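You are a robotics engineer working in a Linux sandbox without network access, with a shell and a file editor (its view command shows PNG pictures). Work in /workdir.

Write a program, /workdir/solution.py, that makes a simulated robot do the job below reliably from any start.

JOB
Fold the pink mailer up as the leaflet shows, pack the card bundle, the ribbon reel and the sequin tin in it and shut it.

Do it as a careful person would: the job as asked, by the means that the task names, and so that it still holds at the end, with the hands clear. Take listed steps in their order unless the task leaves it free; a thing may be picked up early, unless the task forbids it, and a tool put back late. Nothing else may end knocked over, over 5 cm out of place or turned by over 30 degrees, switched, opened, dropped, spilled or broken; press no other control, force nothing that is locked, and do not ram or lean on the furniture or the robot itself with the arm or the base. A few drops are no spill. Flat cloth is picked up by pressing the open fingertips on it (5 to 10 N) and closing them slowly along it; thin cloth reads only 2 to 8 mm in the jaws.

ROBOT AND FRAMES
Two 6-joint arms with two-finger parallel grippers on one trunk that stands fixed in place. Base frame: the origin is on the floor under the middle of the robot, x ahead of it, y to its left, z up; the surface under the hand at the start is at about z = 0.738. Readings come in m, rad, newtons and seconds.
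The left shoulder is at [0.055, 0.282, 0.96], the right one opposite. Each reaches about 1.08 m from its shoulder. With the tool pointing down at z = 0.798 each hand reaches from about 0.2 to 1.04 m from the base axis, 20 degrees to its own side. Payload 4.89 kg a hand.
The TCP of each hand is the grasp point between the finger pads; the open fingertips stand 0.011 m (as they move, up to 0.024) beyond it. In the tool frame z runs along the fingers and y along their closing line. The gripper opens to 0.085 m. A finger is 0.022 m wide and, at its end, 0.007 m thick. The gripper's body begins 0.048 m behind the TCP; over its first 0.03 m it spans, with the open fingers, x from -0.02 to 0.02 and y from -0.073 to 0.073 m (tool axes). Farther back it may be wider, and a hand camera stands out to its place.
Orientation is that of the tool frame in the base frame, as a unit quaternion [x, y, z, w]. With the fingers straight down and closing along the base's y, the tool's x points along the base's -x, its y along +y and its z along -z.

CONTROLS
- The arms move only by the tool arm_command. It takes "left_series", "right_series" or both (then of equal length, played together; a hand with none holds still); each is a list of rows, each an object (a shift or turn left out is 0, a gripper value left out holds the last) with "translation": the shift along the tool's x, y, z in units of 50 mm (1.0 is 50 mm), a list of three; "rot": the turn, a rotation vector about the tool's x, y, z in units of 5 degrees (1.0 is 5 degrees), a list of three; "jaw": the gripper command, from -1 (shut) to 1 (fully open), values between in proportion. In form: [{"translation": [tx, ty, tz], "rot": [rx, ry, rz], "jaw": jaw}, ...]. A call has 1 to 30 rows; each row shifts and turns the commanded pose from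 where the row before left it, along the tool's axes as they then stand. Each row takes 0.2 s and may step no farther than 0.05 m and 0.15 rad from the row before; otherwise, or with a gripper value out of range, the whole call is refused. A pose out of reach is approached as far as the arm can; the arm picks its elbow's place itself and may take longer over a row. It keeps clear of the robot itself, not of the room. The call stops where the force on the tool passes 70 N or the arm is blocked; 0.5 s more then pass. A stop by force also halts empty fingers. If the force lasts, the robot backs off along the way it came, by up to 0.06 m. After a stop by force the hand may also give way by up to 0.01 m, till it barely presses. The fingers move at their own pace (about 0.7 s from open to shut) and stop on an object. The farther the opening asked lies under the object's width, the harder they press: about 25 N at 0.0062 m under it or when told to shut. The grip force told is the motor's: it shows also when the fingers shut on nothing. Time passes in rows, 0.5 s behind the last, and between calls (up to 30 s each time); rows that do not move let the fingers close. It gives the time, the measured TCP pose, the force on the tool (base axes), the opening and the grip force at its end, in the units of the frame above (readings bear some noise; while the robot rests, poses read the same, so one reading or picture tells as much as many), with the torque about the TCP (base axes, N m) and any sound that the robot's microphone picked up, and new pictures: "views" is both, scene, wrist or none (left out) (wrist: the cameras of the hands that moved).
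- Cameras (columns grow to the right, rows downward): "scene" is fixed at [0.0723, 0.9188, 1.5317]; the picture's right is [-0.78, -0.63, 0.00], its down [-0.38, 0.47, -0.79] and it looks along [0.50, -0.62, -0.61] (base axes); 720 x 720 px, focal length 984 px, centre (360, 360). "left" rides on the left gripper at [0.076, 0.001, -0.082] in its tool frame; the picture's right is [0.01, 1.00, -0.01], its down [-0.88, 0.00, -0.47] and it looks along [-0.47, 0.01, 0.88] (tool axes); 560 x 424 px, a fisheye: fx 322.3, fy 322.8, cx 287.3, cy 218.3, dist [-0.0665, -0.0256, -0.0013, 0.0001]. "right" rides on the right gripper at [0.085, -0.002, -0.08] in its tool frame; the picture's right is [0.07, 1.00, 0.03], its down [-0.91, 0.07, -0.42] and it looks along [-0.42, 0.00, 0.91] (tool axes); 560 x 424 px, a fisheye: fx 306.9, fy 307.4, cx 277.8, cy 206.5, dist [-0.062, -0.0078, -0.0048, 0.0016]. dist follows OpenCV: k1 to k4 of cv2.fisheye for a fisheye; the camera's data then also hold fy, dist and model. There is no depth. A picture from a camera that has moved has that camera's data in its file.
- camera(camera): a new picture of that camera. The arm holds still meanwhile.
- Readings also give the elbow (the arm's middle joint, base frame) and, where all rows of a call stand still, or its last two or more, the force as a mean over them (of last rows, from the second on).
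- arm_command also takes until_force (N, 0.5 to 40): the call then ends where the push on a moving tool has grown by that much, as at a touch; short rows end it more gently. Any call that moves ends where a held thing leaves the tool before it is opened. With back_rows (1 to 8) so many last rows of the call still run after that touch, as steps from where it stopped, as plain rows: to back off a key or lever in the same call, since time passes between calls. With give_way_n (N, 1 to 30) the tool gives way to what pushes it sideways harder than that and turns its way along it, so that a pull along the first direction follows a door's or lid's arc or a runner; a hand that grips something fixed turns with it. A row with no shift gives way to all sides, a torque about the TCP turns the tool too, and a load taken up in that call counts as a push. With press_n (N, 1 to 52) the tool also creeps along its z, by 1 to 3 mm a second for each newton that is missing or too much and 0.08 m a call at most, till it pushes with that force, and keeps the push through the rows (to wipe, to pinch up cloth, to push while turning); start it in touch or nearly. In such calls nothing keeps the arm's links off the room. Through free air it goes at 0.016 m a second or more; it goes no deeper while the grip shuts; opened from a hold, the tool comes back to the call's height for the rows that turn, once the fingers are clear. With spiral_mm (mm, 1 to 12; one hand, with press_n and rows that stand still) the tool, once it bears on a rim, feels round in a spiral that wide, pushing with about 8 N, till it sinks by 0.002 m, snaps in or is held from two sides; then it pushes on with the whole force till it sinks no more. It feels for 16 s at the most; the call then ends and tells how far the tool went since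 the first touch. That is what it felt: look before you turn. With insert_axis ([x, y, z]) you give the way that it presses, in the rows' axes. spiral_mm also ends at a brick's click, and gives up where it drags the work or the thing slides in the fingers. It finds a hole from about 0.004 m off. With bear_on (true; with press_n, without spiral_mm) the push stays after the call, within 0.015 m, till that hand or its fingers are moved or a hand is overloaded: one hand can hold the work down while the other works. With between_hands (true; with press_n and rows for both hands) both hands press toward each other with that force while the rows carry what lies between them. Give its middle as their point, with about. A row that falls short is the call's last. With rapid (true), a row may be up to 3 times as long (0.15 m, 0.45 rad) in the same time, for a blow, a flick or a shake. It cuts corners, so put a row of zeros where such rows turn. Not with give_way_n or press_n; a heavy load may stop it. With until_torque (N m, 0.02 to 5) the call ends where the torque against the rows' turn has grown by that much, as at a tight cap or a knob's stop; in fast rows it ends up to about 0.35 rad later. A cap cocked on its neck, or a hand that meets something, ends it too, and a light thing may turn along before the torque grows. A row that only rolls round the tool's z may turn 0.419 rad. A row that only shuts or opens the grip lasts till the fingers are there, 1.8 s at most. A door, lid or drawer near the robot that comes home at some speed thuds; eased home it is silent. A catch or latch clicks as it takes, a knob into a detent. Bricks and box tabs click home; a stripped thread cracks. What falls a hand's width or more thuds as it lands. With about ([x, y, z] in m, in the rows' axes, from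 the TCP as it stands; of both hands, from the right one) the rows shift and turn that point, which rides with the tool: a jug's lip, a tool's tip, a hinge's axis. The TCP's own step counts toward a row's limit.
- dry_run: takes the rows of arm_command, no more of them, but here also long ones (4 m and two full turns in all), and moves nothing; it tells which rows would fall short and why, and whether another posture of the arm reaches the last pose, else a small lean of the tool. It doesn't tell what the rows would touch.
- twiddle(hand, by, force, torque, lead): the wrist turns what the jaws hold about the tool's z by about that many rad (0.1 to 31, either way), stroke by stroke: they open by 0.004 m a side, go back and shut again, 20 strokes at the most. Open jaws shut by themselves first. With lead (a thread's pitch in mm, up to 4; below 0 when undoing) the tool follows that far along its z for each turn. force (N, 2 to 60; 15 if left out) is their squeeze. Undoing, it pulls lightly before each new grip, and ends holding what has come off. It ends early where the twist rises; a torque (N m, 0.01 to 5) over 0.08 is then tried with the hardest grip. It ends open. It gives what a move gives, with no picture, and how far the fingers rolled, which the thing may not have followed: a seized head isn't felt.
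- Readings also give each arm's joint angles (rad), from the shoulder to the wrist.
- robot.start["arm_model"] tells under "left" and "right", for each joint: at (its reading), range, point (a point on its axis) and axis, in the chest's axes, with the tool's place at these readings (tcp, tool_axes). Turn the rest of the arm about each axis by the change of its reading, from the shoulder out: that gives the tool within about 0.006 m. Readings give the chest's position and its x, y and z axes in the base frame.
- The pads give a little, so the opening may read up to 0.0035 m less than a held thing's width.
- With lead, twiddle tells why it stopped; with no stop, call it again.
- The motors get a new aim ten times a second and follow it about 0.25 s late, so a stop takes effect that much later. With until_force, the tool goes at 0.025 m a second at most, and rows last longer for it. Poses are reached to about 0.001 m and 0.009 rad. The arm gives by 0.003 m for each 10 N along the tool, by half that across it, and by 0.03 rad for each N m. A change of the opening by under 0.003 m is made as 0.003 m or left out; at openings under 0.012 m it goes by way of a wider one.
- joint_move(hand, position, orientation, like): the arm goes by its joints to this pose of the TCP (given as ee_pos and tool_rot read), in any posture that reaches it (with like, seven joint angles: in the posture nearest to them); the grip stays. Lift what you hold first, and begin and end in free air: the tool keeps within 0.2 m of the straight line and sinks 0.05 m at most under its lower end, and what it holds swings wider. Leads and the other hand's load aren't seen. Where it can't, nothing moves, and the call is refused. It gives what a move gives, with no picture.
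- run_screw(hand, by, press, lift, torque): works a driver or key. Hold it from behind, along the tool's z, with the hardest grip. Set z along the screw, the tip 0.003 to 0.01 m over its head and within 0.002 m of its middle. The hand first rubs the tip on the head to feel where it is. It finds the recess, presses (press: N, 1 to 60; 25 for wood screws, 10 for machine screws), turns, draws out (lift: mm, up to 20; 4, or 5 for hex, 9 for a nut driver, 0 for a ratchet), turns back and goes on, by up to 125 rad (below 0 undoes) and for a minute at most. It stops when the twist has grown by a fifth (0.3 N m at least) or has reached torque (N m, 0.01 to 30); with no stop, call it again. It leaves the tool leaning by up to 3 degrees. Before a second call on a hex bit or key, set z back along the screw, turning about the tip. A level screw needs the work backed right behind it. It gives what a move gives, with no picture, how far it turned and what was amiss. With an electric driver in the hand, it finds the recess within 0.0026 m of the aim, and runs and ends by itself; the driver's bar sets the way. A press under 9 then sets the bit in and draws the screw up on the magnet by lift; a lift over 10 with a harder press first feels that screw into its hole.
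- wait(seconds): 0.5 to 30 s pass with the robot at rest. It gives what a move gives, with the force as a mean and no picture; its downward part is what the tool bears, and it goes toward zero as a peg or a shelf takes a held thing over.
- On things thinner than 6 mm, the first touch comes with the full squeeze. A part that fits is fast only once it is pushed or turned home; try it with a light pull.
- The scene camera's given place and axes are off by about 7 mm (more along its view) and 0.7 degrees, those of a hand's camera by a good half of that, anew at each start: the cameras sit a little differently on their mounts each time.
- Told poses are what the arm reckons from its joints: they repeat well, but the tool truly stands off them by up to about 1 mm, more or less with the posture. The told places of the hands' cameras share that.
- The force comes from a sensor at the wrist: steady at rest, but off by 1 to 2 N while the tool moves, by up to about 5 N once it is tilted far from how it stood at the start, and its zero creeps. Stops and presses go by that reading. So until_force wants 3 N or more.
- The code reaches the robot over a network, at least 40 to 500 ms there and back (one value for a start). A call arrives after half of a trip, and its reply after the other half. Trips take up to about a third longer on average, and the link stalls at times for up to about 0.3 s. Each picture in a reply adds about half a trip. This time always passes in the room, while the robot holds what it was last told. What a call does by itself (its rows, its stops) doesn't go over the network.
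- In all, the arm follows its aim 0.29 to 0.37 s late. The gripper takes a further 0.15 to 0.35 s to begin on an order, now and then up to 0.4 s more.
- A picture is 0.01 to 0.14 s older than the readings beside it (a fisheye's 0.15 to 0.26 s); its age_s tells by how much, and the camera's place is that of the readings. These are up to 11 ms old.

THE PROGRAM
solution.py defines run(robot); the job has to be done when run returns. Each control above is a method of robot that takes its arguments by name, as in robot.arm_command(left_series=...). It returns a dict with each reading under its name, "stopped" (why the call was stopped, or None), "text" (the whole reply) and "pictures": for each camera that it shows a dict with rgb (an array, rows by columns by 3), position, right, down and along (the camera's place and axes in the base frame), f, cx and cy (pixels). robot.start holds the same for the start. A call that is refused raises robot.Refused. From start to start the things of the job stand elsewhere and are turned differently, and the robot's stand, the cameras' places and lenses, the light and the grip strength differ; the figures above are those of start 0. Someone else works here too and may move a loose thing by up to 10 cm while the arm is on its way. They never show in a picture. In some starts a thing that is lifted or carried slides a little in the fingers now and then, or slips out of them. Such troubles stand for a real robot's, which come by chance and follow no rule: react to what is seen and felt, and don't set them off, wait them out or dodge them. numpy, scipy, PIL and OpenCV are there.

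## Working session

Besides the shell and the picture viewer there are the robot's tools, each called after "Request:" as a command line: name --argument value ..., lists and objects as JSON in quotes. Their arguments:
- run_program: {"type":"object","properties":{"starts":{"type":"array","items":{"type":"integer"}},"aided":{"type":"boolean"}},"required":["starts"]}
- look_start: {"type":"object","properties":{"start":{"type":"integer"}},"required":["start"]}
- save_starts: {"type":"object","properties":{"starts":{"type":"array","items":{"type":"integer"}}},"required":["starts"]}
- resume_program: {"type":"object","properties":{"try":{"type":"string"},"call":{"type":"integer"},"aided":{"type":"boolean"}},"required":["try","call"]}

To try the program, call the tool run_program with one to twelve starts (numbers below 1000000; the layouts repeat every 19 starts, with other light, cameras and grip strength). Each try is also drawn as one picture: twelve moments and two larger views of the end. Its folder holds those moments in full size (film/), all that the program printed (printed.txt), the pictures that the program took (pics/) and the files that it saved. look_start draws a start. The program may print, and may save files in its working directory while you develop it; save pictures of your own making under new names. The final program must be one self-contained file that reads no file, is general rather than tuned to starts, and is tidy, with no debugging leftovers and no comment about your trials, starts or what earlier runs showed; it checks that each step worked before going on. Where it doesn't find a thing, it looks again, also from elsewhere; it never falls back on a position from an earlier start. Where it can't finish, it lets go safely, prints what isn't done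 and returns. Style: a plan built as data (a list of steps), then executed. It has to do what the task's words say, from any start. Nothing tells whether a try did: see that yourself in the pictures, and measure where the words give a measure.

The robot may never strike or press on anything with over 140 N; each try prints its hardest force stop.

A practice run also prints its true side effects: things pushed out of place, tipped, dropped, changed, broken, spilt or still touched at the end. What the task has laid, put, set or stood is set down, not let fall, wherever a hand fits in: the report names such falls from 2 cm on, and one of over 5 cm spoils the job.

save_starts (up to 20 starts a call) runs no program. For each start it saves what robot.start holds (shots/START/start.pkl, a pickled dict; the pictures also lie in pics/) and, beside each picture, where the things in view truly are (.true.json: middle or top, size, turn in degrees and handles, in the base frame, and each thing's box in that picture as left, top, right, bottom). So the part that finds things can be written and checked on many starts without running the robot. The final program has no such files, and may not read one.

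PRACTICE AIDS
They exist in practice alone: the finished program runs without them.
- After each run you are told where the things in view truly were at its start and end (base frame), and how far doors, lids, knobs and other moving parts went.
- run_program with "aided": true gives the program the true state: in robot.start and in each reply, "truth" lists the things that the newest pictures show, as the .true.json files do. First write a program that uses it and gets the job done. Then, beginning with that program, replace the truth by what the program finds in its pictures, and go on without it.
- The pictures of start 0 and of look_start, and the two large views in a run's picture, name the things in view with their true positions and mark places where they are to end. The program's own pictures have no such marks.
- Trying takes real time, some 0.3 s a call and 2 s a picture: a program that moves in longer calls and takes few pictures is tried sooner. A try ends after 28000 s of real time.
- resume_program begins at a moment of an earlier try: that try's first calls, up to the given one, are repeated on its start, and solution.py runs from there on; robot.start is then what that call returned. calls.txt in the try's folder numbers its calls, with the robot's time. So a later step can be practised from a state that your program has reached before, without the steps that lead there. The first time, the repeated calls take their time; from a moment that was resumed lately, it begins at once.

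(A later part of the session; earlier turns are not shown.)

View /tmp/a.png

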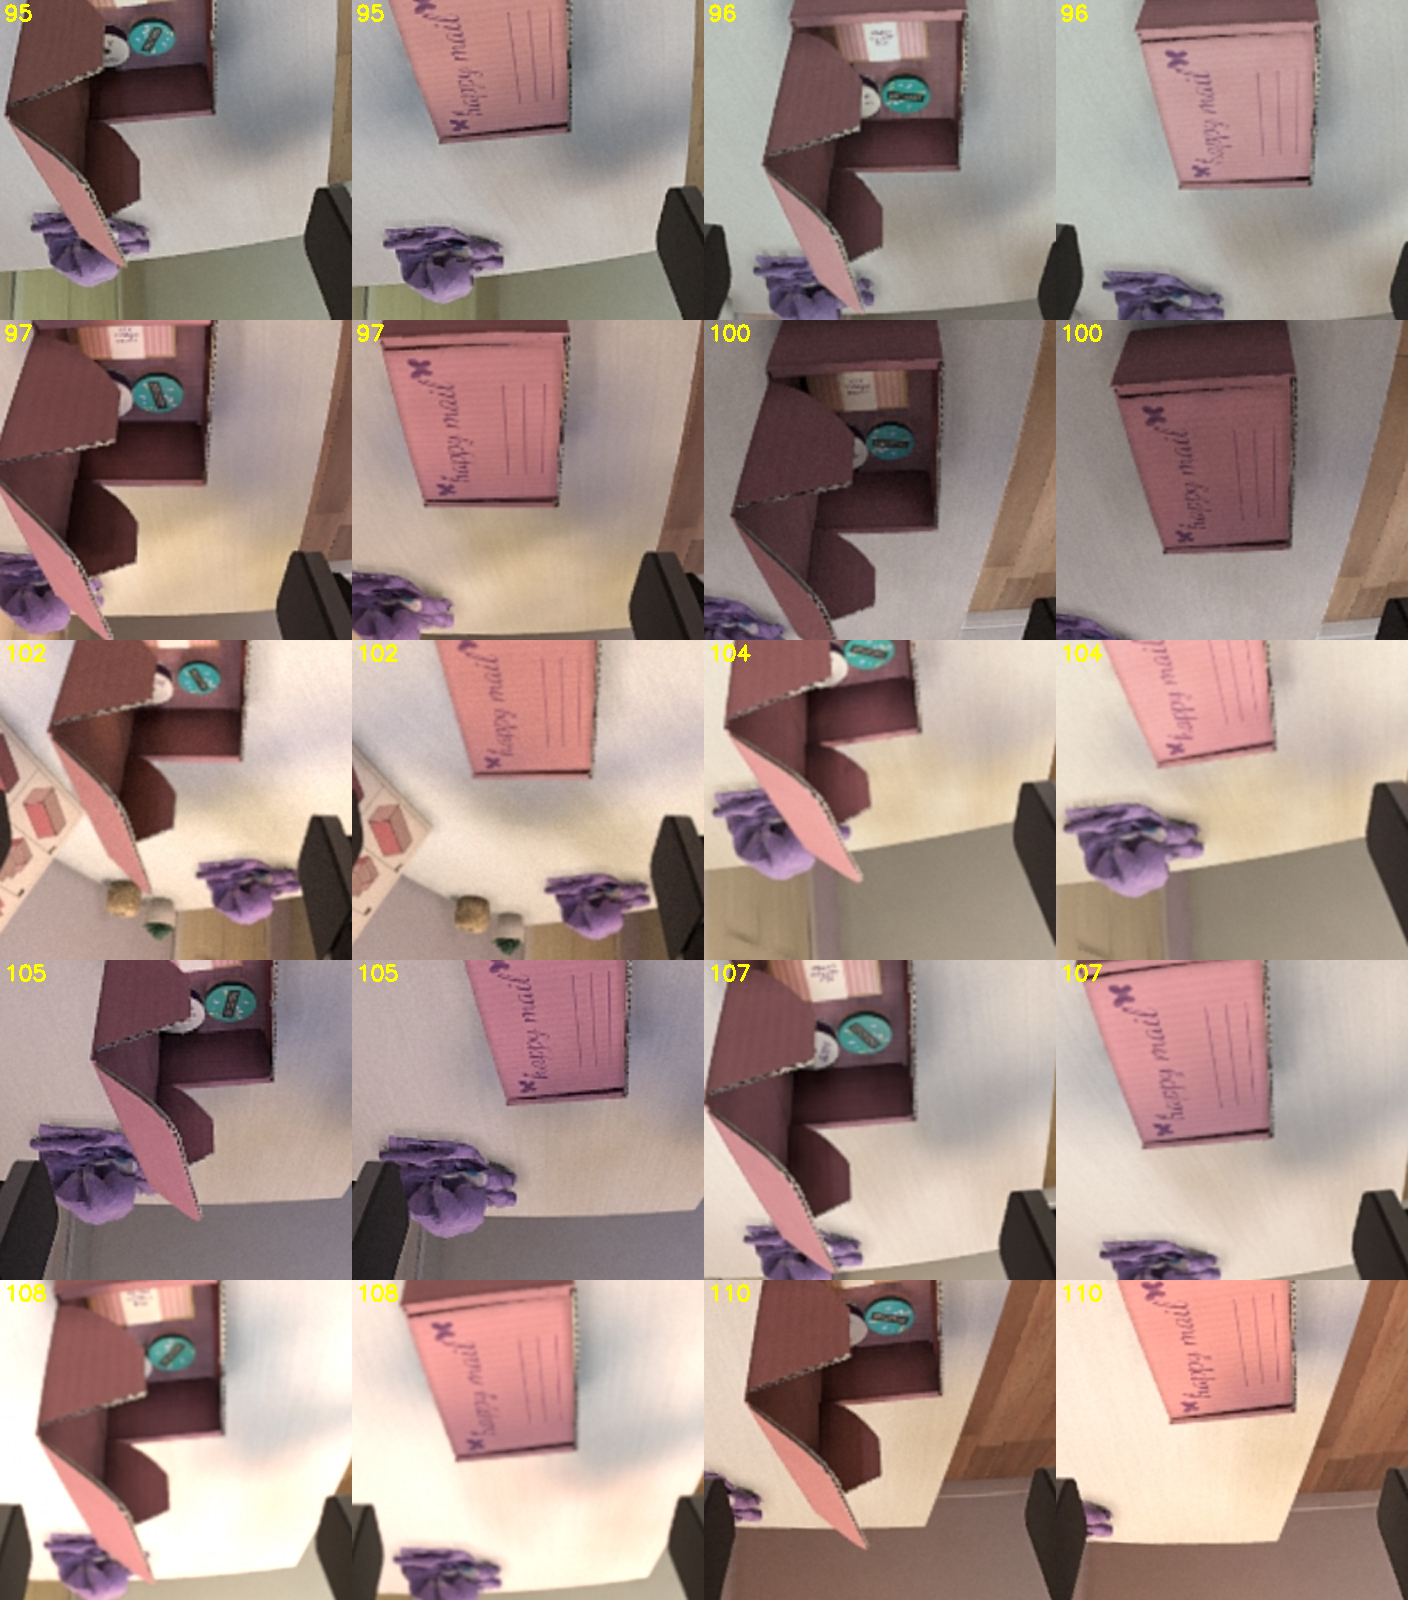

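View /workdir/runs/063_start105/film.png

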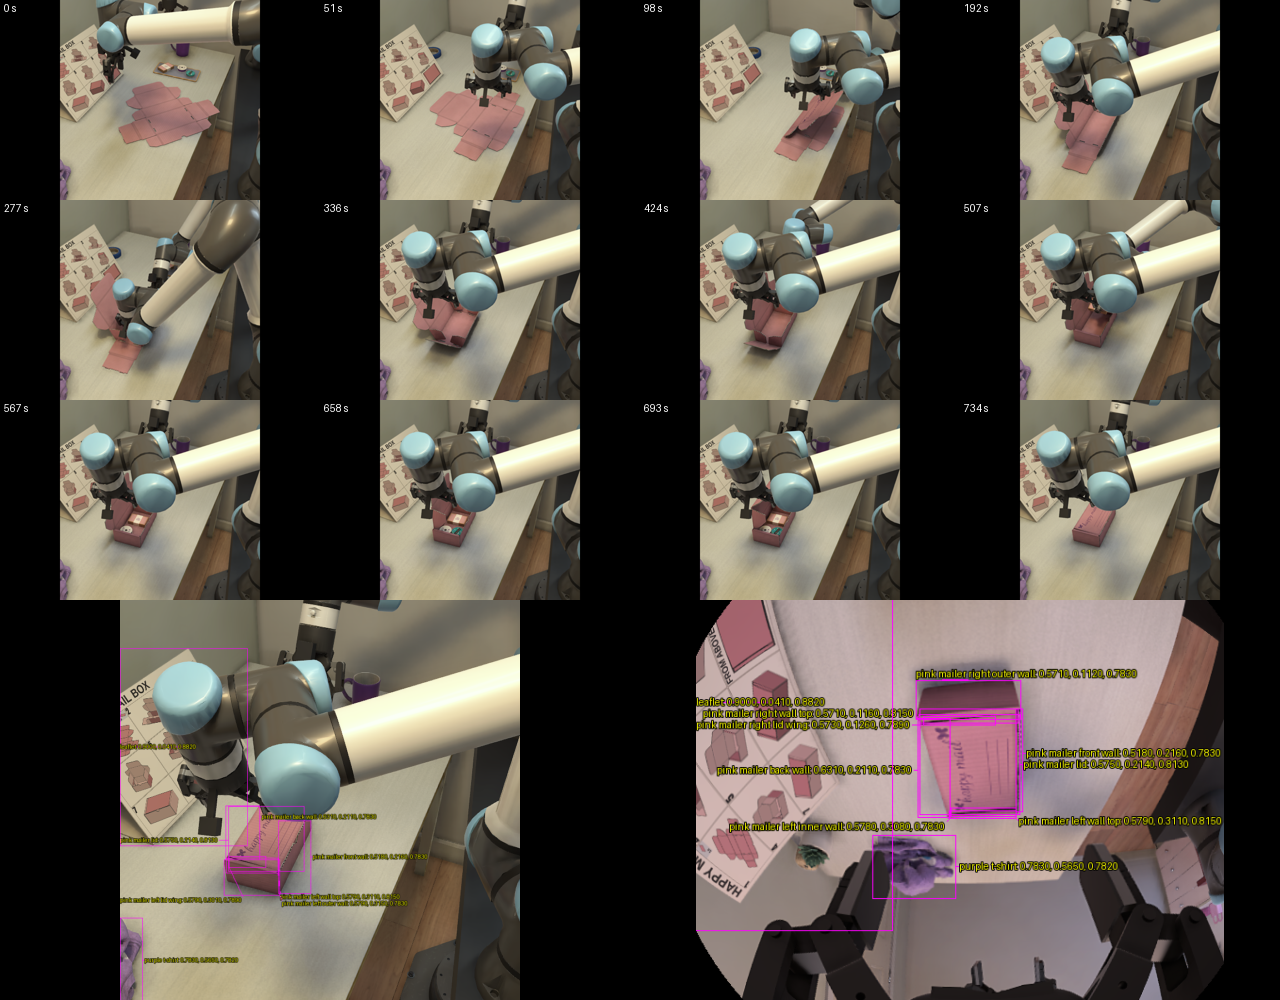

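```bash
cd /workdir && cmp solution.py dev/solution_run63.py && echo same; sed -i 's/\[140:340,170:390\]; im=cv2.resize(im,None,fx=1.6,fy=1.6/[60:280,150:370]; im=cv2.resize(im,None,fx=1.1,fy=1.1/; s/^save(ims,4)/save(ims,6)/' dev/k; dev/k '063_start10[245]'
```

```text
same
```

View /tmp/a.png

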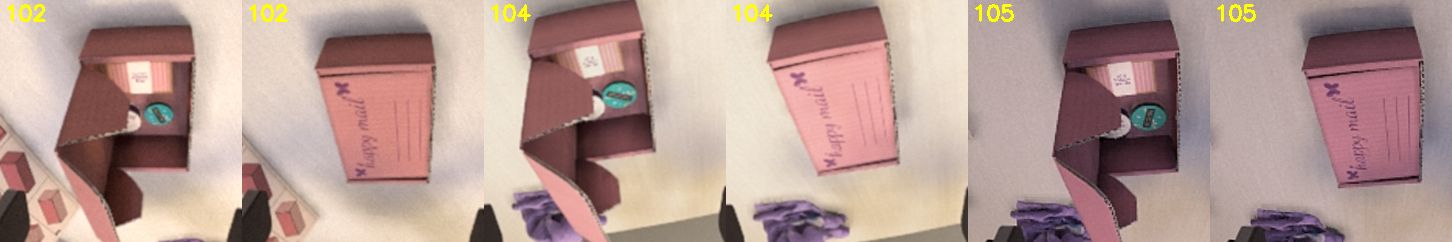

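Request:
run_program --starts '[117,118,120,122,125,128,130,131,132]'

```text
start 117: the program ran to its end; ended at 689 s after 229 calls; force stops 0; side effects: none; picture: runs/064_start117/film.png
truly, at the start (base frame, m): pink mailer middle [0.538, 0.065, 0.736], turned -60.0 degrees; card bundle middle [0.646, -0.23, 0.748], turned -26.0 degrees; pink mailer inside top [0.542, 0.067, 0.737], turned -60.0 degrees; ribbon reel middle [0.536, -0.227, 0.75], turned 12.0 degrees; sequin tin middle [0.477, -0.177, 0.749], turned -37.0 degrees; pink mailer left back ear middle [0.562, 0.212, 0.736], turned to 0.0 degrees (shut 90.0, open 0.0); pink mailer left outer wall middle [0.477, 0.173, 0.736], turned to 0.0 degrees (shut 90.0, open 0.0); pink mailer back wall middle [0.621, 0.112, 0.736], turned to -0.0 degrees (shut 90.0, open 0.0); pink mailer left wall top middle [0.459, 0.204, 0.736], turned to 0.0 degrees (shut 90.0, open 0.0); pink mailer left inner wall middle [0.442, 0.235, 0.736], turned to 0.0 degrees (shut 90.0, open 0.0); pink mailer left front ear middle [0.399, 0.12, 0.736], turned to -0.0 degrees (shut 90.0, open 0.0); pink mailer left lid wing middle [0.651, 0.249, 0.736], turned to 0.0 degrees (shut 90.0, open 0.0); pink mailer front wall middle [0.456, 0.018, 0.736], turned to 0.0 degrees (shut 90.0, open 0.0); pink mailer lid middle [0.702, 0.158, 0.736], turned to 0.0 degrees (shut 90.0, open 0.0); pink mailer right back ear middle [0.677, 0.01, 0.736], turned to 0.0 degrees (shut 90.0, open 0.0); pink mailer right outer wall middle [0.6, -0.044, 0.736], turned to 0.0 degrees (shut 90.0, open 0.0)
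truly, at the end (base frame, m): pink mailer right wall top middle [0.634, 0.034, 0.801], turned to 93.1 degrees (shut 90.0, open 0.0); pink mailer left wall top middle [0.592, 0.207, 0.801], turned to 93.5 degrees (shut 90.0, open 0.0); pink mailer right lid wing middle [0.633, 0.045, 0.775], turned to 95.3 degrees (shut 90.0, open 0.0); pink mailer right outer wall middle [0.635, 0.031, 0.769], turned to 89.6 degrees (shut 90.0, open 0.0); pink mailer right inner wall middle [0.633, 0.038, 0.768], turned to 86.2 degrees (shut 90.0, open 0.0); pink mailer left lid wing middle [0.595, 0.196, 0.775], turned to 96.4 degrees (shut 90.0, open 0.0); pink mailer left outer wall middle [0.591, 0.21, 0.769], turned to 89.6 degrees (shut 90.0, open 0.0); pink mailer left inner wall middle [0.592, 0.203, 0.768], turned to 85.9 degrees (shut 90.0, open 0.0); pink mailer lid middle [0.613, 0.121, 0.799], turned to 91.1 degrees (shut 90.0, open 0.0); pink mailer front wall middle [0.552, 0.105, 0.768], turned to 89.3 degrees (shut 90.0, open 0.0); pink mailer back wall middle [0.673, 0.135, 0.768], turned to 91.1 degrees (shut 90.0, open 0.0); gift board middle [0.569, -0.214, 0.737], turned -118.0 degrees
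truly, parts that move: pink mailer left back ear turns from 90 (shut) to 0 (open) degrees: 0 at the start, -1.3 to 156.9 on the way, 89.6 at the end; pink mailer left outer wall turns from 90 (shut) to 0 (open) degrees: 0 at the start, 0 to 93.6 on the way, 89.6 at the end; pink mailer back wall turns from 90 (shut) to 0 (open) degrees: -0 at the start, -0 to 135.9 on the way, 91.1 at the end; pink mailer left wall top turns from 90 (shut) to 0 (open) degrees: 0 at the start, 0 to 99.4 on the way, 93.5 at the end; pink mailer left inner wall turns from 90 (shut) to 0 (open) degrees: 0 at the start, 0 to 109.8 on the way, 85.9 at the end; pink mailer left front ear turns from 90 (shut) to 0 (open) degrees: -0 at the start, -0 to 150.4 on the way, 89.5 at the end; pink mailer left lid wing turns from 90 (shut) to 0 (open) degrees: 0 at the start, -0.7 to 163.7 on the way, 96.4 at the end; pink mailer front wall turns from 90 (shut) to 0 (open) degrees: 0 at the start, 0 to 132.9 on the way, 89.3 at the end
The mailer is folded, packed and shut.

start 118: the program ran to its end; ended at 784 s after 222 calls; force stops 0; side effects: none; picture: runs/064_start118/film.png
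truly, at the start (base frame, m): pink mailer middle [0.426, 0.221, 0.737], turned -91.0 degrees; card bundle middle [0.549, -0.02, 0.749], turned -155.0 degrees; pink mailer inside top [0.431, 0.221, 0.739], turned -91.0 degrees; ribbon reel middle [0.465, -0.154, 0.75], turned 173.0 degrees; sequin tin middle [0.479, -0.084, 0.75], turned 118.0 degrees; succulent middle [0.661, -0.274, 0.79], turned -88.0 degrees; gift board middle [0.506, -0.085, 0.738], turned -34.0 degrees; leaflet middle [0.872, 0.337, 0.868], turned -78.0 degrees; pink mailer left lid wing middle [0.609, 0.322, 0.737], turned to 0.0 degrees (shut 90.0, open 0.0); pink mailer right inner wall middle [0.425, 0.028, 0.737], turned to 0.0 degrees (shut 90.0, open 0.0); pink mailer left back ear middle [0.518, 0.334, 0.737], turned to 0.0 degrees (shut 90.0, open 0.0); pink mailer right wall top middle [0.425, 0.063, 0.737], turned to 0.0 degrees (shut 90.0, open 0.0); pink mailer right back ear middle [0.516, 0.105, 0.737], turned to 0.0 degrees (shut 90.0, open 0.0); pink mailer tuck flap middle [0.695, 0.218, 0.737], turned to -0.0 degrees (shut 90.0, open 0.0); pink mailer lid middle [0.608, 0.219, 0.737], turned to -0.0 degrees (shut 90.0, open 0.0); pink mailer right lid wing middle [0.607, 0.116, 0.737], turned to 0.0 degrees (shut 90.0, open 0.0)
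truly, at the end (base frame, m): pink mailer right wall top middle [0.59, 0.215, 0.8], turned to 91.8 degrees (shut 90.0, open 0.0); pink mailer left wall top middle [0.581, 0.391, 0.8], turned to 93.7 degrees (shut 90.0, open 0.0); pink mailer right lid wing middle [0.591, 0.226, 0.775], turned to 96.9 degrees (shut 90.0, open 0.0); pink mailer right outer wall middle [0.591, 0.212, 0.769], turned to 89.6 degrees (shut 90.0, open 0.0); pink mailer right inner wall middle [0.59, 0.219, 0.769], turned to 87.5 degrees (shut 90.0, open 0.0); pink mailer left lid wing middle [0.583, 0.38, 0.775], turned to 97.2 degrees (shut 90.0, open 0.0); pink mailer left outer wall middle [0.581, 0.395, 0.769], turned to 89.6 degrees (shut 90.0, open 0.0); pink mailer left inner wall middle [0.582, 0.388, 0.769], turned to 85.6 degrees (shut 90.0, open 0.0); pink mailer lid middle [0.586, 0.303, 0.798], turned to 91.2 degrees (shut 90.0, open 0.0); pink mailer front wall middle [0.526, 0.3, 0.769], turned to 89.3 degrees (shut 90.0, open 0.0); pink mailer back wall middle [0.645, 0.306, 0.769], turned to 91.0 degrees (shut 90.0, open 0.0); gift board middle [0.506, -0.085, 0.738], turned -34.0 degrees; purple t-shirt middle [0.591, 0.784, 0.768], its own corners (two of the hem, then the upper outer ends) [[0.668, 0.805, 0.737], [0.599, 0.782, 0.737], [0.524, 0.871, 0.737], [0.66, 0.72, 0.737]], the middle of its top edge [0.505, 0.79, 0.741], 20% lying open; leaflet middle [0.872, 0.337, 0.868], turned -78.0 degrees
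truly, parts that move: pink mailer left lid wing turns from 90 (shut) to 0 (open) degrees: 0 at the start, -0.7 to 164.4 on the way, 97.2 at the end; pink mailer right inner wall turns from 90 (shut) to 0 (open) degrees: 0 at the start, 0 to 104.7 on the way, 87.5 at the end; pink mailer left back ear turns from 90 (shut) to 0 (open) degrees: 0 at the start, -0.4 to 157.3 on the way, 89.5 at the end; pink mailer right wall top turns from 90 (shut) to 0 (open) degrees: 0 at the start, 0 to 99 on the way, 91.8 at the end; pink mailer right back ear turns from 90 (shut) to 0 (open) degrees: 0 at the start, -0.4 to 158.7 on the way, 89.5 at the end; pink mailer tuck flap turns from 90 (shut) to 0 (open) degrees: -0 at the start, -0.4 to 113.2 on the way, 88.4 at the end; pink mailer lid turns from 90 (shut) to 0 (open) degrees: -0 at the start, -8.2 to 91.2 on the way, 91.2 at the end; pink mailer right lid wing turns from 90 (shut) to 0 (open) degrees: 0 at the start, -0.4 to 165.4 on the way, 96.9 at the end
The mailer is folded, packed and shut.

start 120: the program ran to its end; ended at 766 s after 235 calls; force stops 0; side effects: none; picture: runs/064_start120/film.png
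truly, at the start (base frame, m): pink mailer middle [0.759, 0.197, 0.736], turned -49.0 degrees; card bundle middle [0.807, -0.258, 0.75], turned 98.0 degrees; pink mailer inside top [0.762, 0.2, 0.737], turned -49.0 degrees; ribbon reel middle [0.798, -0.156, 0.749], turned 10.0 degrees; sequin tin middle [0.792, -0.072, 0.749], turned 93.0 degrees; gift board middle [0.806, -0.187, 0.738], turned -169.0 degrees; pink mailer left wall top middle [0.643, 0.332, 0.736], turned to 0.0 degrees (shut 90.0, open 0.0); pink mailer left outer wall middle [0.67, 0.301, 0.736], turned to 0.0 degrees (shut 90.0, open 0.0); pink mailer left inner wall middle [0.617, 0.362, 0.736], turned to 0.0 degrees (shut 90.0, open 0.0); pink mailer left front ear middle [0.604, 0.227, 0.736], turned to -0.0 degrees (shut 90.0, open 0.0); pink mailer left back ear middle [0.753, 0.355, 0.736], turned to 0.0 degrees (shut 90.0, open 0.0); pink mailer front wall middle [0.684, 0.132, 0.736], turned to 0.0 degrees (shut 90.0, open 0.0); pink mailer back wall middle [0.835, 0.263, 0.736], turned to -0.0 degrees (shut 90.0, open 0.0); pink mailer left lid wing middle [0.833, 0.415, 0.736], turned to 0.0 degrees (shut 90.0, open 0.0); pink mailer lid middle [0.909, 0.327, 0.736], turned to -0.0 degrees (shut 90.0, open 0.0); succulent middle [1.037, -0.321, 0.785], turned -151.0 degrees
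truly, at the end (base frame, m): pink mailer right wall top middle [0.743, 0.133, 0.811], turned to 93.0 degrees (shut 90.0, open 0.0); pink mailer left wall top middle [0.721, 0.323, 0.811], turned to 93.6 degrees (shut 90.0, open 0.0); pink mailer right lid wing middle [0.742, 0.144, 0.78], turned to 96.9 degrees (shut 90.0, open 0.0); pink mailer right outer wall middle [0.743, 0.129, 0.774], turned to 89.7 degrees (shut 90.0, open 0.0); pink mailer right inner wall middle [0.742, 0.136, 0.774], turned to 86.4 degrees (shut 90.0, open 0.0); pink mailer left lid wing middle [0.723, 0.312, 0.78], turned to 96.6 degrees (shut 90.0, open 0.0); pink mailer left outer wall middle [0.721, 0.326, 0.774], turned to 89.7 degrees (shut 90.0, open 0.0); pink mailer lid middle [0.732, 0.228, 0.809], turned to 91.2 degrees (shut 90.0, open 0.0); pink mailer left inner wall middle [0.721, 0.319, 0.774], turned to 85.8 degrees (shut 90.0, open 0.0); pink mailer front wall middle [0.67, 0.221, 0.773], turned to 89.4 degrees (shut 90.0, open 0.0); pink mailer back wall middle [0.793, 0.235, 0.774], turned to 90.9 degrees (shut 90.0, open 0.0); gift board middle [0.806, -0.187, 0.738], turned -169.0 degrees
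truly, parts that move: pink mailer left wall top turns from 90 (shut) to 0 (open) degrees: 0 at the start, 0 to 99.4 on the way, 93.6 at the end; pink mailer left outer wall turns from 90 (shut) to 0 (open) degrees: 0 at the start, 0 to 93.4 on the way, 89.7 at the end; pink mailer left inner wall turns from 90 (shut) to 0 (open) degrees: 0 at the start, -0.1 to 109.7 on the way, 85.8 at the end; pink mailer left front ear turns from 90 (shut) to 0 (open) degrees: -0 at the start, -0 to 148.7 on the way, 89.6 at the end; pink mailer left back ear turns from 90 (shut) to 0 (open) degrees: 0 at the start, -1.7 to 153.2 on the way, 89.6 at the end; pink mailer front wall turns from 90 (shut) to 0 (open) degrees: 0 at the start, 0 to 123 on the way, 89.4 at the end; pink mailer back wall turns from 90 (shut) to 0 (open) degrees: -0 at the start, -0 to 135.7 on the way, 90.9 at the end; pink mailer left lid wing turns from 90 (shut) to 0 (open) degrees: 0 at the start, -0.6 to 164.5 on the way, 96.6 at the end
The mailer is folded, packed and shut.

start 122: the program ran to its end; ended at 745 s after 213 calls; force stops 0; side effects: none; picture: runs/064_start122/film.png
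truly, at the start (base frame, m): pink mailer middle [0.469, 0.07, 0.74], turned -79.0 degrees; card bundle middle [0.516, -0.324, 0.753], turned -117.0 degrees; pink mailer inside top [0.473, 0.071, 0.742], turned -79.0 degrees; ribbon reel middle [0.424, -0.329, 0.754], turned 4.0 degrees; sequin tin middle [0.338, -0.295, 0.754], turned -88.0 degrees; succulent middle [0.654, -0.473, 0.787], turned 73.0 degrees; pink mailer back wall middle [0.562, 0.087, 0.74], turned to -0.0 degrees (shut 90.0, open 0.0); pink mailer lid middle [0.653, 0.105, 0.74], turned to -0.0 degrees (shut 90.0, open 0.0); pink mailer left back ear middle [0.538, 0.205, 0.74], turned to 0.0 degrees (shut 90.0, open 0.0); pink mailer right back ear middle [0.583, -0.031, 0.74], turned to 0.0 degrees (shut 90.0, open 0.0); pink mailer left lid wing middle [0.632, 0.216, 0.74], turned to 0.0 degrees (shut 90.0, open 0.0); pink mailer left outer wall middle [0.444, 0.201, 0.74], turned to -0.0 degrees (shut 90.0, open 0.0); pink mailer right lid wing middle [0.674, -0.007, 0.74], turned to 0.0 degrees (shut 90.0, open 0.0); pink mailer right outer wall middle [0.494, -0.061, 0.74], turned to -0.0 degrees (shut 90.0, open 0.0); pink mailer left wall top middle [0.437, 0.24, 0.74], turned to 0.0 degrees (shut 90.0, open 0.0); pink mailer front wall middle [0.377, 0.052, 0.74], turned to 0.0 degrees (shut 90.0, open 0.0)
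truly, at the end (base frame, m): pink mailer right wall top middle [0.533, -0.017, 0.813], turned to 92.8 degrees (shut 90.0, open 0.0); pink mailer left wall top middle [0.488, 0.165, 0.813], turned to 93.2 degrees (shut 90.0, open 0.0); pink mailer right lid wing middle [0.531, -0.006, 0.784], turned to 97.3 degrees (shut 90.0, open 0.0); pink mailer right outer wall middle [0.534, -0.021, 0.777], turned to 89.6 degrees (shut 90.0, open 0.0); pink mailer right inner wall middle [0.532, -0.014, 0.777], turned to 86.6 degrees (shut 90.0, open 0.0); pink mailer left lid wing middle [0.492, 0.155, 0.784], turned to 96.9 degrees (shut 90.0, open 0.0); pink mailer left outer wall middle [0.487, 0.169, 0.777], turned to 89.6 degrees (shut 90.0, open 0.0); pink mailer left inner wall middle [0.489, 0.162, 0.777], turned to 86.3 degrees (shut 90.0, open 0.0); pink mailer lid middle [0.511, 0.074, 0.811], turned to 91.4 degrees (shut 90.0, open 0.0); pink mailer front wall middle [0.454, 0.06, 0.776], turned to 89.5 degrees (shut 90.0, open 0.0); pink mailer back wall middle [0.566, 0.088, 0.777], turned to 90.9 degrees (shut 90.0, open 0.0); gift board middle [0.449, -0.323, 0.742], turned -95.0 degrees; mug middle [0.806, -0.366, 0.788], turned -77.0 degrees
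truly, parts that move: pink mailer back wall turns from 90 (shut) to 0 (open) degrees: -0 at the start, -0 to 135 on the way, 90.9 at the end; pink mailer lid turns from 90 (shut) to 0 (open) degrees: -0 at the start, -8.1 to 91.4 on the way, 91.4 at the end; pink mailer left back ear turns from 90 (shut) to 0 (open) degrees: 0 at the start, -1 to 153.8 on the way, 89.5 at the end; pink mailer right back ear turns from 90 (shut) to 0 (open) degrees: 0 at the start, -1 to 157.7 on the way, 89.5 at the end; pink mailer left lid wing turns from 90 (shut) to 0 (open) degrees: 0 at the start, -0.7 to 164 on the way, 96.9 at the end; pink mailer left outer wall turns from 90 (shut) to 0 (open) degrees: -0 at the start, -0 to 93.6 on the way, 89.6 at the end; pink mailer right lid wing turns from 90 (shut) to 0 (open) degrees: 0 at the start, -0.4 to 165 on the way, 97.3 at the end; pink mailer right outer wall turns from 90 (shut) to 0 (open) degrees: -0 at the start, -0 to 93.8 on the way, 89.6 at the end
The mailer is folded, packed and shut.

start 125: the program ran to its end; ended at 732 s after 228 calls; force stops 0; side effects: none; picture: runs/064_start125/film.png
truly, at the start (base frame, m): pink mailer middle [0.531, 0.099, 0.748], turned -157.0 degrees; card bundle middle [0.615, -0.301, 0.761], turned 137.0 degrees; pink mailer inside top [0.533, 0.095, 0.75], turned -157.0 degrees; ribbon reel middle [0.518, -0.309, 0.762], turned 140.0 degrees; sequin tin middle [0.455, -0.292, 0.761], turned -78.0 degrees; pink mailer left back ear middle [0.689, 0.058, 0.748], turned to 0.0 degrees (shut 90.0, open 0.0); pink mailer left outer wall middle [0.661, 0.153, 0.748], turned to 0.0 degrees (shut 90.0, open 0.0); pink mailer left wall top middle [0.697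, 0.168, 0.748], turned to 0.0 degrees (shut 90.0, open 0.0); pink mailer back wall middle [0.57, 0.006, 0.748], turned to -0.0 degrees (shut 90.0, open 0.0); pink mailer left inner wall middle [0.732, 0.183, 0.748], turned to 0.0 degrees (shut 90.0, open 0.0); pink mailer left lid wing middle [0.719, -0.039, 0.748], turned to 0.0 degrees (shut 90.0, open 0.0); pink mailer left front ear middle [0.613, 0.241, 0.748], turned to -0.0 degrees (shut 90.0, open 0.0); pink mailer lid middle [0.608, -0.085, 0.748], turned to 0.0 degrees (shut 90.0, open 0.0); gift board middle [0.539, -0.309, 0.75], turned -85.0 degrees; pink mailer front wall middle [0.493, 0.192, 0.748], turned to 0.0 degrees (shut 90.0, open 0.0); pink mailer right back ear middle [0.449, -0.042, 0.748], turned to 0.0 degrees (shut 90.0, open 0.0)
truly, at the end (base frame, m): pink mailer right wall top middle [0.556, 0.072, 0.819], turned to 92.8 degrees (shut 90.0, open 0.0); pink mailer left wall top middle [0.565, 0.275, 0.819], turned to 93.6 degrees (shut 90.0, open 0.0); pink mailer right lid wing middle [0.558, 0.083, 0.791], turned to 96.4 degrees (shut 90.0, open 0.0); pink mailer right outer wall middle [0.556, 0.069, 0.784], turned to 89.6 degrees (shut 90.0, open 0.0); pink mailer right inner wall middle [0.556, 0.076, 0.784], turned to 86.6 degrees (shut 90.0, open 0.0); pink mailer left lid wing middle [0.565, 0.263, 0.791], turned to 98.0 degrees (shut 90.0, open 0.0); pink mailer left outer wall middle [0.565, 0.278, 0.784], turned to 89.6 degrees (shut 90.0, open 0.0); pink mailer left inner wall middle [0.564, 0.271, 0.784], turned to 85.8 degrees (shut 90.0, open 0.0); pink mailer lid middle [0.561, 0.173, 0.817], turned to 91.1 degrees (shut 90.0, open 0.0); pink mailer front wall middle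 [0.495, 0.176, 0.784], turned to 89.3 degrees (shut 90.0, open 0.0); pink mailer tuck flap middle [0.498, 0.176, 0.783], turned to 88.6 degrees (shut 90.0, open 0.0); pink mailer back wall middle [0.624, 0.171, 0.784], turned to 91.0 degrees (shut 90.0, open 0.0); gift board middle [0.539, -0.309, 0.75], turned -85.0 degrees; purple t-shirt middle [0.809, 0.581, 0.779], its own corners (two of the hem, then the upper outer ends) [[0.889, 0.581, 0.748], [0.816, 0.577, 0.748], [0.765, 0.682, 0.748], [0.86, 0.501, 0.748]], the middle of its top edge [0.727, 0.608, 0.752], 20% lying open
truly, parts that move: pink mailer left back ear turns from 90 (shut) to 0 (open) degrees: 0 at the start, -2 to 154.7 on the way, 89.6 at the end; pink mailer left outer wall turns from 90 (shut) to 0 (open) degrees: 0 at the start, 0 to 93.9 on the way, 89.6 at the end; pink mailer left wall top turns from 90 (shut) to 0 (open) degrees: 0 at the start, 0 to 99.2 on the way, 93.6 at the end; pink mailer back wall turns from 90 (shut) to 0 (open) degrees: -0 at the start, -0 to 135.8 on the way, 91 at the end; pink mailer left inner wall turns from 90 (shut) to 0 (open) degrees: 0 at the start, 0 to 110 on the way, 85.8 at the end; pink mailer left lid wing turns from 90 (shut) to 0 (open) degrees: 0 at the start, -0.8 to 166 on the way, 98 at the end; pink mailer left front ear turns from 90 (shut) to 0 (open) degrees: -0 at the start, -0 to 151.2 on the way, 89.6 at the end; pink mailer lid turns from 90 (shut) to 0 (open) degrees: 0 at the start, -5.4 to 91.1 on the way, 91.1 at the end
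The mailer is folded, packed and shut.

start 128: the program ran to its end; ended at 727 s after 237 calls; force stops 0; side effects: none; picture: runs/064_start128/film.png
truly, at the start (base frame, m): pink mailer middle [0.395, 0.271, 0.75], turned -69.0 degrees; card bundle middle [0.564, -0.06, 0.763], turned -156.0 degrees; pink mailer inside top [0.399, 0.273, 0.751], turned -69.0 degrees; ribbon reel middle [0.655, -0.066, 0.763], turned 161.0 degrees; sequin tin middle [0.733, -0.036, 0.763], turned 161.0 degrees; pink mailer lid middle [0.574, 0.34, 0.75], turned to -0.0 degrees (shut 90.0, open 0.0); pink mailer back wall middle [0.486, 0.306, 0.75], turned to -0.0 degrees (shut 90.0, open 0.0); pink mailer left lid wing middle [0.535, 0.441, 0.75], turned to 0.0 degrees (shut 90.0, open 0.0); pink mailer left back ear middle [0.442, 0.416, 0.75], turned to 0.0 degrees (shut 90.0, open 0.0); pink mailer tuck flap middle [0.659, 0.373, 0.75], turned to -0.0 degrees (shut 90.0, open 0.0); gift board middle [0.64, -0.045, 0.751], turned 107.0 degrees; pink mailer right lid wing middle [0.613, 0.239, 0.75], turned to 0.0 degrees (shut 90.0, open 0.0); succulent middle [0.6, -0.299, 0.8], turned -47.0 degrees; pink mailer right back ear middle [0.527, 0.195, 0.75], turned to 0.0 degrees (shut 90.0, open 0.0); pink mailer left outer wall middle [0.349, 0.391, 0.75], turned to 0.0 degrees (shut 90.0, open 0.0); pink mailer left wall top middle [0.336, 0.426, 0.75], turned to 0.0 degrees (shut 90.0, open 0.0)
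truly, at the end (base frame, m): pink mailer right wall top middle [0.568, 0.272, 0.817], turned to 92.3 degrees (shut 90.0, open 0.0); pink mailer left wall top middle [0.568, 0.454, 0.817], turned to 93.9 degrees (shut 90.0, open 0.0); pink mailer right lid wing middle [0.57, 0.282, 0.79], turned to 95.2 degrees (shut 90.0, open 0.0); pink mailer right outer wall middle [0.568, 0.268, 0.784], turned to 89.6 degrees (shut 90.0, open 0.0); pink mailer right inner wall middle [0.568, 0.275, 0.784], turned to 87.1 degrees (shut 90.0, open 0.0); pink mailer left lid wing middle [0.569, 0.443, 0.79], turned to 96.7 degrees (shut 90.0, open 0.0); pink mailer left outer wall middle [0.568, 0.457, 0.784], turned to 89.6 degrees (shut 90.0, open 0.0); pink mailer lid middle [0.569, 0.363, 0.815], turned to 91.2 degrees (shut 90.0, open 0.0); pink mailer left front ear middle [0.533, 0.454, 0.783], turned to 89.6 degrees (shut 90.0, open 0.0); pink mailer left inner wall middle [0.568, 0.45, 0.784], turned to 85.5 degrees (shut 90.0, open 0.0); pink mailer front wall middle [0.505, 0.362, 0.783], turned to 89.4 degrees (shut 90.0, open 0.0); pink mailer tuck flap middle [0.508, 0.362, 0.782], turned to 88.4 degrees (shut 90.0, open 0.0); pink mailer back wall middle [0.63, 0.363, 0.784], turned to 90.9 degrees (shut 90.0, open 0.0); purple t-shirt middle [0.604, 0.778, 0.776], its own corners (two of the hem, then the upper outer ends) [[0.677, 0.806, 0.75], [0.609, 0.781, 0.75], [0.527, 0.865, 0.749], [0.674, 0.721, 0.749]], the middle of its top edge [0.51, 0.785, 0.753], 20% lying open; gift board middle [0.64, -0.045, 0.751], turned 107.0 degrees; leaflet middle [0.907, 0.34, 0.881], turned -82.0 degrees
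truly, parts that move: pink mailer lid turns from 90 (shut) to 0 (open) degrees: -0 at the start, -6.4 to 91.2 on the way, 91.2 at the end; pink mailer back wall turns from 90 (shut) to 0 (open) degrees: -0 at the start, -0 to 134.8 on the way, 90.9 at the end; pink mailer left lid wing turns from 90 (shut) to 0 (open) degrees: 0 at the start, -1.3 to 165.8 on the way, 96.7 at the end; pink mailer left back ear turns from 90 (shut) to 0 (open) degrees: 0 at the start, -0.9 to 156.2 on the way, 89.6 at the end; pink mailer tuck flap turns from 90 (shut) to 0 (open) degrees: -0 at the start, -0 to 112.9 on the way, 88.4 at the end; pink mailer right lid wing turns from 90 (shut) to 0 (open) degrees: 0 at the start, 0 to 161.6 on the way, 95.2 at the end; pink mailer right back ear turns from 90 (shut) to 0 (open) degrees: 0 at the start, -0.9 to 158.2 on the way, 89.6 at the end; pink mailer left outer wall turns from 90 (shut) to 0 (open) degrees: 0 at the start, 0 to 93.8 on the way, 89.6 at the end
The mailer is folded, packed and shut.

start 130: the program ran to its end; ended at 676 s after 229 calls; force stops 0; side effects: none; picture: runs/064_start130/film.png
truly, at the start (base frame, m): pink mailer middle [0.507, 0.2, 0.746], turned -71.0 degrees; card bundle middle [0.655, -0.055, 0.759], turned 82.0 degrees; pink mailer inside top [0.511, 0.201, 0.747], turned -71.0 degrees; ribbon reel middle [0.72, -0.134, 0.76], turned 19.0 degrees; sequin tin middle [0.779, -0.162, 0.759], turned -41.0 degrees; pink mailer left back ear middle [0.556, 0.341, 0.746], turned to 0.0 degrees (shut 90.0, open 0.0); pink mailer back wall middle [0.596, 0.23, 0.746], turned to -0.0 degrees (shut 90.0, open 0.0); pink mailer left outer wall middle [0.465, 0.322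, 0.746], turned to -0.0 degrees (shut 90.0, open 0.0); pink mailer left wall top middle [0.453, 0.358, 0.746], turned to 0.0 degrees (shut 90.0, open 0.0); pink mailer left lid wing middle [0.647, 0.363, 0.746], turned to 0.0 degrees (shut 90.0, open 0.0); pink mailer lid middle [0.682, 0.259, 0.746], turned to -0.0 degrees (shut 90.0, open 0.0); pink mailer left inner wall middle [0.441, 0.393, 0.746], turned to 0.0 degrees (shut 90.0, open 0.0); pink mailer left front ear middle [0.383, 0.282, 0.746], turned to -0.0 degrees (shut 90.0, open 0.0); pink mailer front wall middle [0.42, 0.17, 0.746], turned to 0.0 degrees (shut 90.0, open 0.0); pink mailer right back ear middle [0.632, 0.117, 0.746], turned to 0.0 degrees (shut 90.0, open 0.0); pink mailer right outer wall middle [0.549, 0.077, 0.746], turned to -0.0 degrees (shut 90.0, open 0.0)
truly, at the end (base frame, m): pink mailer right wall top middle [0.619, 0.218, 0.814], turned to 92.5 degrees (shut 90.0, open 0.0); pink mailer left wall top middle [0.574, 0.397, 0.814], turned to 93.8 degrees (shut 90.0, open 0.0); pink mailer right lid wing middle [0.617, 0.229, 0.787], turned to 95.9 degrees (shut 90.0, open 0.0); pink mailer right outer wall middle [0.62, 0.215, 0.781], turned to 89.6 degrees (shut 90.0, open 0.0); pink mailer right inner wall middle [0.618, 0.222, 0.781], turned to 86.9 degrees (shut 90.0, open 0.0); pink mailer left lid wing middle [0.578, 0.387, 0.787], turned to 96.8 degrees (shut 90.0, open 0.0); pink mailer left outer wall middle [0.573, 0.4, 0.781], turned to 89.6 degrees (shut 90.0, open 0.0); pink mailer left inner wall middle [0.575, 0.394, 0.78], turned to 85.6 degrees (shut 90.0, open 0.0); pink mailer lid middle [0.597, 0.308, 0.812], turned to 91.3 degrees (shut 90.0, open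 0.0); pink mailer front wall middle [0.539, 0.293, 0.78], turned to 89.3 degrees (shut 90.0, open 0.0); pink mailer tuck flap middle [0.542, 0.294, 0.779], turned to 88.3 degrees (shut 90.0, open 0.0); pink mailer back wall middle [0.653, 0.322, 0.78], turned to 91.0 degrees (shut 90.0, open 0.0); gift board middle [0.705, -0.113, 0.748], turned 41.0 degrees; purple t-shirt middle [0.683, 0.763, 0.776], its own corners (two of the hem, then the upper outer ends) [[0.76, 0.778, 0.746], [0.69, 0.76, 0.746], [0.62, 0.853, 0.746], [0.747, 0.694, 0.746]], the middle of its top edge [0.597, 0.773, 0.749], 20% lying open
truly, parts that move: pink mailer left back ear turns from 90 (shut) to 0 (open) degrees: 0 at the start, -0.5 to 153.5 on the way, 89.5 at the end; pink mailer back wall turns from 90 (shut) to 0 (open) degrees: -0 at the start, -0 to 134.5 on the way, 91 at the end; pink mailer left outer wall turns from 90 (shut) to 0 (open) degrees: -0 at the start, -0 to 93.7 on the way, 89.6 at the end; pink mailer left wall top turns from 90 (shut) to 0 (open) degrees: 0 at the start, 0 to 99.3 on the way, 93.8 at the end; pink mailer left lid wing turns from 90 (shut) to 0 (open) degrees: 0 at the start, -0.7 to 164.9 on the way, 96.8 at the end; pink mailer lid turns from 90 (shut) to 0 (open) degrees: -0 at the start, -6.4 to 91.3 on the way, 91.3 at the end; pink mailer left inner wall turns from 90 (shut) to 0 (open) degrees: 0 at the start, 0 to 106.5 on the way, 85.6 at the end; pink mailer left front ear turns from 90 (shut) to 0 (open) degrees: -0 at the start, -0 to 149.3 on the way, 89.5 at the end
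The mailer is folded, packed and shut.

start 131: the program ran to its end; ended at 760 s after 225 calls; force stops 0; side effects: none; picture: runs/064_start131/film.png
truly, at the start (base frame, m): pink mailer middle [0.65, 0.255, 0.746], turned -105.0 degrees; card bundle middle [0.633, -0.109, 0.758], turned -4.0 degrees; pink mailer inside top [0.655, 0.254, 0.747], turned -105.0 degrees; ribbon reel middle [0.704, -0.177, 0.758], turned -29.0 degrees; sequin tin middle [0.728, -0.243, 0.759], turned -137.0 degrees; pink mailer front wall middle [0.555, 0.281, 0.746], turned to 0.0 degrees (shut 90.0, open 0.0); gift board middle [0.686, -0.174, 0.747], turned 39.0 degrees; pink mailer left front ear middle [0.59, 0.407, 0.746], turned to -0.0 degrees (shut 90.0, open 0.0); pink mailer right front ear middle [0.522, 0.154, 0.746], turned to -0.0 degrees (shut 90.0, open 0.0); pink mailer left outer wall middle [0.687, 0.391, 0.746], turned to 0.0 degrees (shut 90.0, open 0.0); pink mailer left wall top middle [0.697, 0.428, 0.746], turned to 0.0 degrees (shut 90.0, open 0.0); pink mailer right outer wall middle [0.614, 0.119, 0.746], turned to 0.0 degrees (shut 90.0, open 0.0); pink mailer back wall middle [0.746, 0.229, 0.746], turned to -0.0 degrees (shut 90.0, open 0.0); pink mailer left inner wall middle [0.707, 0.465, 0.746], turned to 0.0 degrees (shut 90.0, open 0.0); pink mailer right wall top middle [0.604, 0.082, 0.746], turned to 0.0 degrees (shut 90.0, open 0.0); pink mailer left back ear middle [0.779, 0.356, 0.746], turned to 0.0 degrees (shut 90.0, open 0.0)
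truly, at the end (base frame, m): pink mailer right wall top middle [0.639, 0.183, 0.816], turned to 92.5 degrees (shut 90.0, open 0.0); pink mailer left wall top middle [0.635, 0.388, 0.816], turned to 92.9 degrees (shut 90.0, open 0.0); pink mailer right lid wing middle [0.639, 0.194, 0.787], turned to 95.9 degrees (shut 90.0, open 0.0); pink mailer right outer wall middle [0.639, 0.18, 0.781], turned to 89.6 degrees (shut 90.0, open 0.0); pink mailer right inner wall middle [0.639, 0.187, 0.781], turned to 86.9 degrees (shut 90.0, open 0.0); pink mailer left lid wing middle [0.636, 0.377, 0.788], turned to 96.5 degrees (shut 90.0, open 0.0); pink mailer left outer wall middle [0.635, 0.392, 0.781], turned to 89.6 degrees (shut 90.0, open 0.0); pink mailer left inner wall middle [0.635, 0.385, 0.781], turned to 86.5 degrees (shut 90.0, open 0.0); pink mailer lid middle [0.637, 0.286, 0.814], turned to 91.0 degrees (shut 90.0, open 0.0); pink mailer front wall middle [0.572, 0.285, 0.781], turned to 89.3 degrees (shut 90.0, open 0.0); pink mailer back wall middle [0.7, 0.287, 0.781], turned to 91.1 degrees (shut 90.0, open 0.0); gift board middle [0.686, -0.174, 0.747], turned 39.0 degrees; purple t-shirt middle [0.762, 0.765, 0.776], its own corners (two of the hem, then the upper outer ends) [[0.837, 0.79, 0.746], [0.77, 0.763, 0.746], [0.69, 0.848, 0.745], [0.834, 0.705, 0.745]], the middle of its top edge [0.675, 0.766, 0.749], 20% lying open
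truly, parts that move: pink mailer front wall turns from 90 (shut) to 0 (open) degrees: 0 at the start, 0 to 132.3 on the way, 89.3 at the end; pink mailer left front ear turns from 90 (shut) to 0 (open) degrees: -0 at the start, -0 to 150.9 on the way, 89.6 at the end; pink mailer right front ear turns from 90 (shut) to 0 (open) degrees: -0 at the start, -0 to 157.2 on the way, 89.6 at the end; pink mailer left outer wall turns from 90 (shut) to 0 (open) degrees: 0 at the start, 0 to 93.6 on the way, 89.6 at the end; pink mailer left wall top turns from 90 (shut) to 0 (open) degrees: 0 at the start, 0 to 99.4 on the way, 92.9 at the end; pink mailer right outer wall turns from 90 (shut) to 0 (open) degrees: 0 at the start, 0 to 93.9 on the way, 89.6 at the end; pink mailer back wall turns from 90 (shut) to 0 (open) degrees: -0 at the start, -0 to 136 on the way, 91.1 at the end; pink mailer left inner wall turns from 90 (shut) to 0 (open) degrees: 0 at the start, 0 to 109.4 on the way, 86.5 at the end
The mailer is folded, packed and shut.

start 132: the program ran to its end; ended at 320 s after 101 calls; force stops 0; side effects: none; picture: runs/064_start132/film.png
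truly, at the start (base frame, m): pink mailer middle [0.514, 0.072, 0.741], turned -60.0 degrees; card bundle middle [0.381, -0.342, 0.754], turned 20.0 degrees; pink mailer inside top [0.518, 0.074, 0.743], turned -60.0 degrees; ribbon reel middle [0.481, -0.284, 0.755], turned 174.0 degrees; sequin tin middle [0.549, -0.317, 0.755], turned -80.0 degrees; spray bottle middle [0.6, -0.472, 0.875], turned -44.0 degrees; pink mailer back wall middle [0.597, 0.121, 0.741], turned to -0.0 degrees (shut 90.0, open 0.0); pink mailer right back ear middle [0.655, 0.02, 0.741], turned to 0.0 degrees (shut 90.0, open 0.0); pink mailer right outer wall middle [0.579, -0.039, 0.741], turned to -0.0 degrees (shut 90.0, open 0.0); pink mailer left back ear middle [0.537, 0.221, 0.741], turned to 0.0 degrees (shut 90.0, open 0.0); pink mailer front wall middle [0.431, 0.024, 0.741], turned to 0.0 degrees (shut 90.0, open 0.0); pink mailer left outer wall middle [0.449, 0.183, 0.741], turned to -0.0 degrees (shut 90.0, open 0.0); gift board middle [0.462, -0.313, 0.743], turned 100.0 degrees; pink mailer lid middle [0.679, 0.169, 0.741], turned to -0.0 degrees (shut 90.0, open 0.0); pink mailer right wall top middle [0.599, -0.073, 0.741], turned to 0.0 degrees (shut 90.0, open 0.0); pink mailer right front ear middle [0.491, -0.076, 0.741], turned to -0.0 degrees (shut 90.0, open 0.0)
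truly, at the end (base frame, m): pink mailer middle [0.545, 0.078, 0.741], turned -69.0 degrees; card bundle middle [0.381, -0.342, 0.754], turned 20.0 degrees; pink mailer inside top [0.549, 0.079, 0.743], turned -69.0 degrees; ribbon reel middle [0.481, -0.284, 0.755], turned 174.0 degrees; sequin tin middle [0.549, -0.317, 0.755], turned -80.0 degrees; pink mailer left inner wall middle [0.486, 0.233, 0.828], turned to 1.4 degrees (shut 90.0, open 0.0); pink mailer left wall top middle [0.494, 0.21, 0.798], turned to 1.3 degrees (shut 90.0, open 0.0); pink mailer right lid wing middle [0.706, 0.023, 0.852], turned to 0.8 degrees (shut 90.0, open 0.0); pink mailer left lid wing middle [0.629, 0.225, 0.851], turned to -0.0 degrees (shut 90.0, open 0.0); pink mailer right front ear middle [0.536, -0.023, 0.782], turned to 88.1 degrees (shut 90.0, open 0.0); pink mailer left front ear middle [0.471, 0.147, 0.782], turned to 85.2 degrees (shut 90.0, open 0.0); pink mailer left outer wall middle [0.504, 0.186, 0.768], turned to 48.8 degrees (shut 90.0, open 0.0); pink mailer right back ear middle [0.629, 0.014, 0.785], turned to 89.7 degrees (shut 90.0, open 0.0); pink mailer left back ear middle [0.565, 0.182, 0.785], turned to 88.6 degrees (shut 90.0, open 0.0); pink mailer tuck flap middle [0.713, 0.142, 0.928], turned to -0.0 degrees (shut 90.0, open 0.0); pink mailer right wall top middle [0.605, -0.079, 0.742], turned to 0.1 degrees (shut 90.0, open 0.0)
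truly, parts that move: pink mailer back wall turns from 90 (shut) to 0 (open) degrees: -0 at the start, -0 to 135.4 on the way, 57.8 at the end; pink mailer right back ear turns from 90 (shut) to 0 (open) degrees: 0 at the start, -1.5 to 155.9 on the way, 89.7 at the end; pink mailer right outer wall turns from 90 (shut) to 0 (open) degrees: -0 at the start, -0 to 5.1 on the way, 0.5 at the end; pink mailer left back ear turns from 90 (shut) to 0 (open) degrees: 0 at the start, -1.4 to 153.1 on the way, 88.6 at the end; pink mailer front wall turns from 90 (shut) to 0 (open) degrees: 0 at the start, 0 to 123.8 on the way, 72.7 at the end; pink mailer left outer wall turns from 90 (shut) to 0 (open) degrees: -0 at the start, -0 to 93 on the way, 48.8 at the end; pink mailer lid turns from 90 (shut) to 0 (open) degrees: -0 at the start, -1.7 to 9 on the way, -0.7 at the end; pink mailer right wall top turns from 90 (shut) to 0 (open) degrees: 0 at the start, 0 to 0.1 on the way, 0.1 at the end
Could not raise the right side wall: stopped in row 3 (right hand): the arm was blocked (forearm on something outside); the commanded pose is now the measured one
Could not raise the right side wall: stopped in row 3 (right hand): the arm was blocked (forearm on something outside); the commanded pose is now the measured one
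Could not raise the right side wall: stopped in row 3 (right hand): the arm was blocked (forearm on something outside); the commanded pose is now the measured one
Could not raise the right side wall: stopped in row 3 (right hand): the arm was blocked (forearm on something outside); the commanded pose is now the measured one
Not done: raise the right side wall; roll the right side wall over; roll the left side wall over; slide the mailer to where its lid is in reach; pack the card bundle; pack the ribbon reel; pack the sequin tin; fold the lid's left wing; fold the lid's right wing; fold the tuck flap; shut the lid.
```

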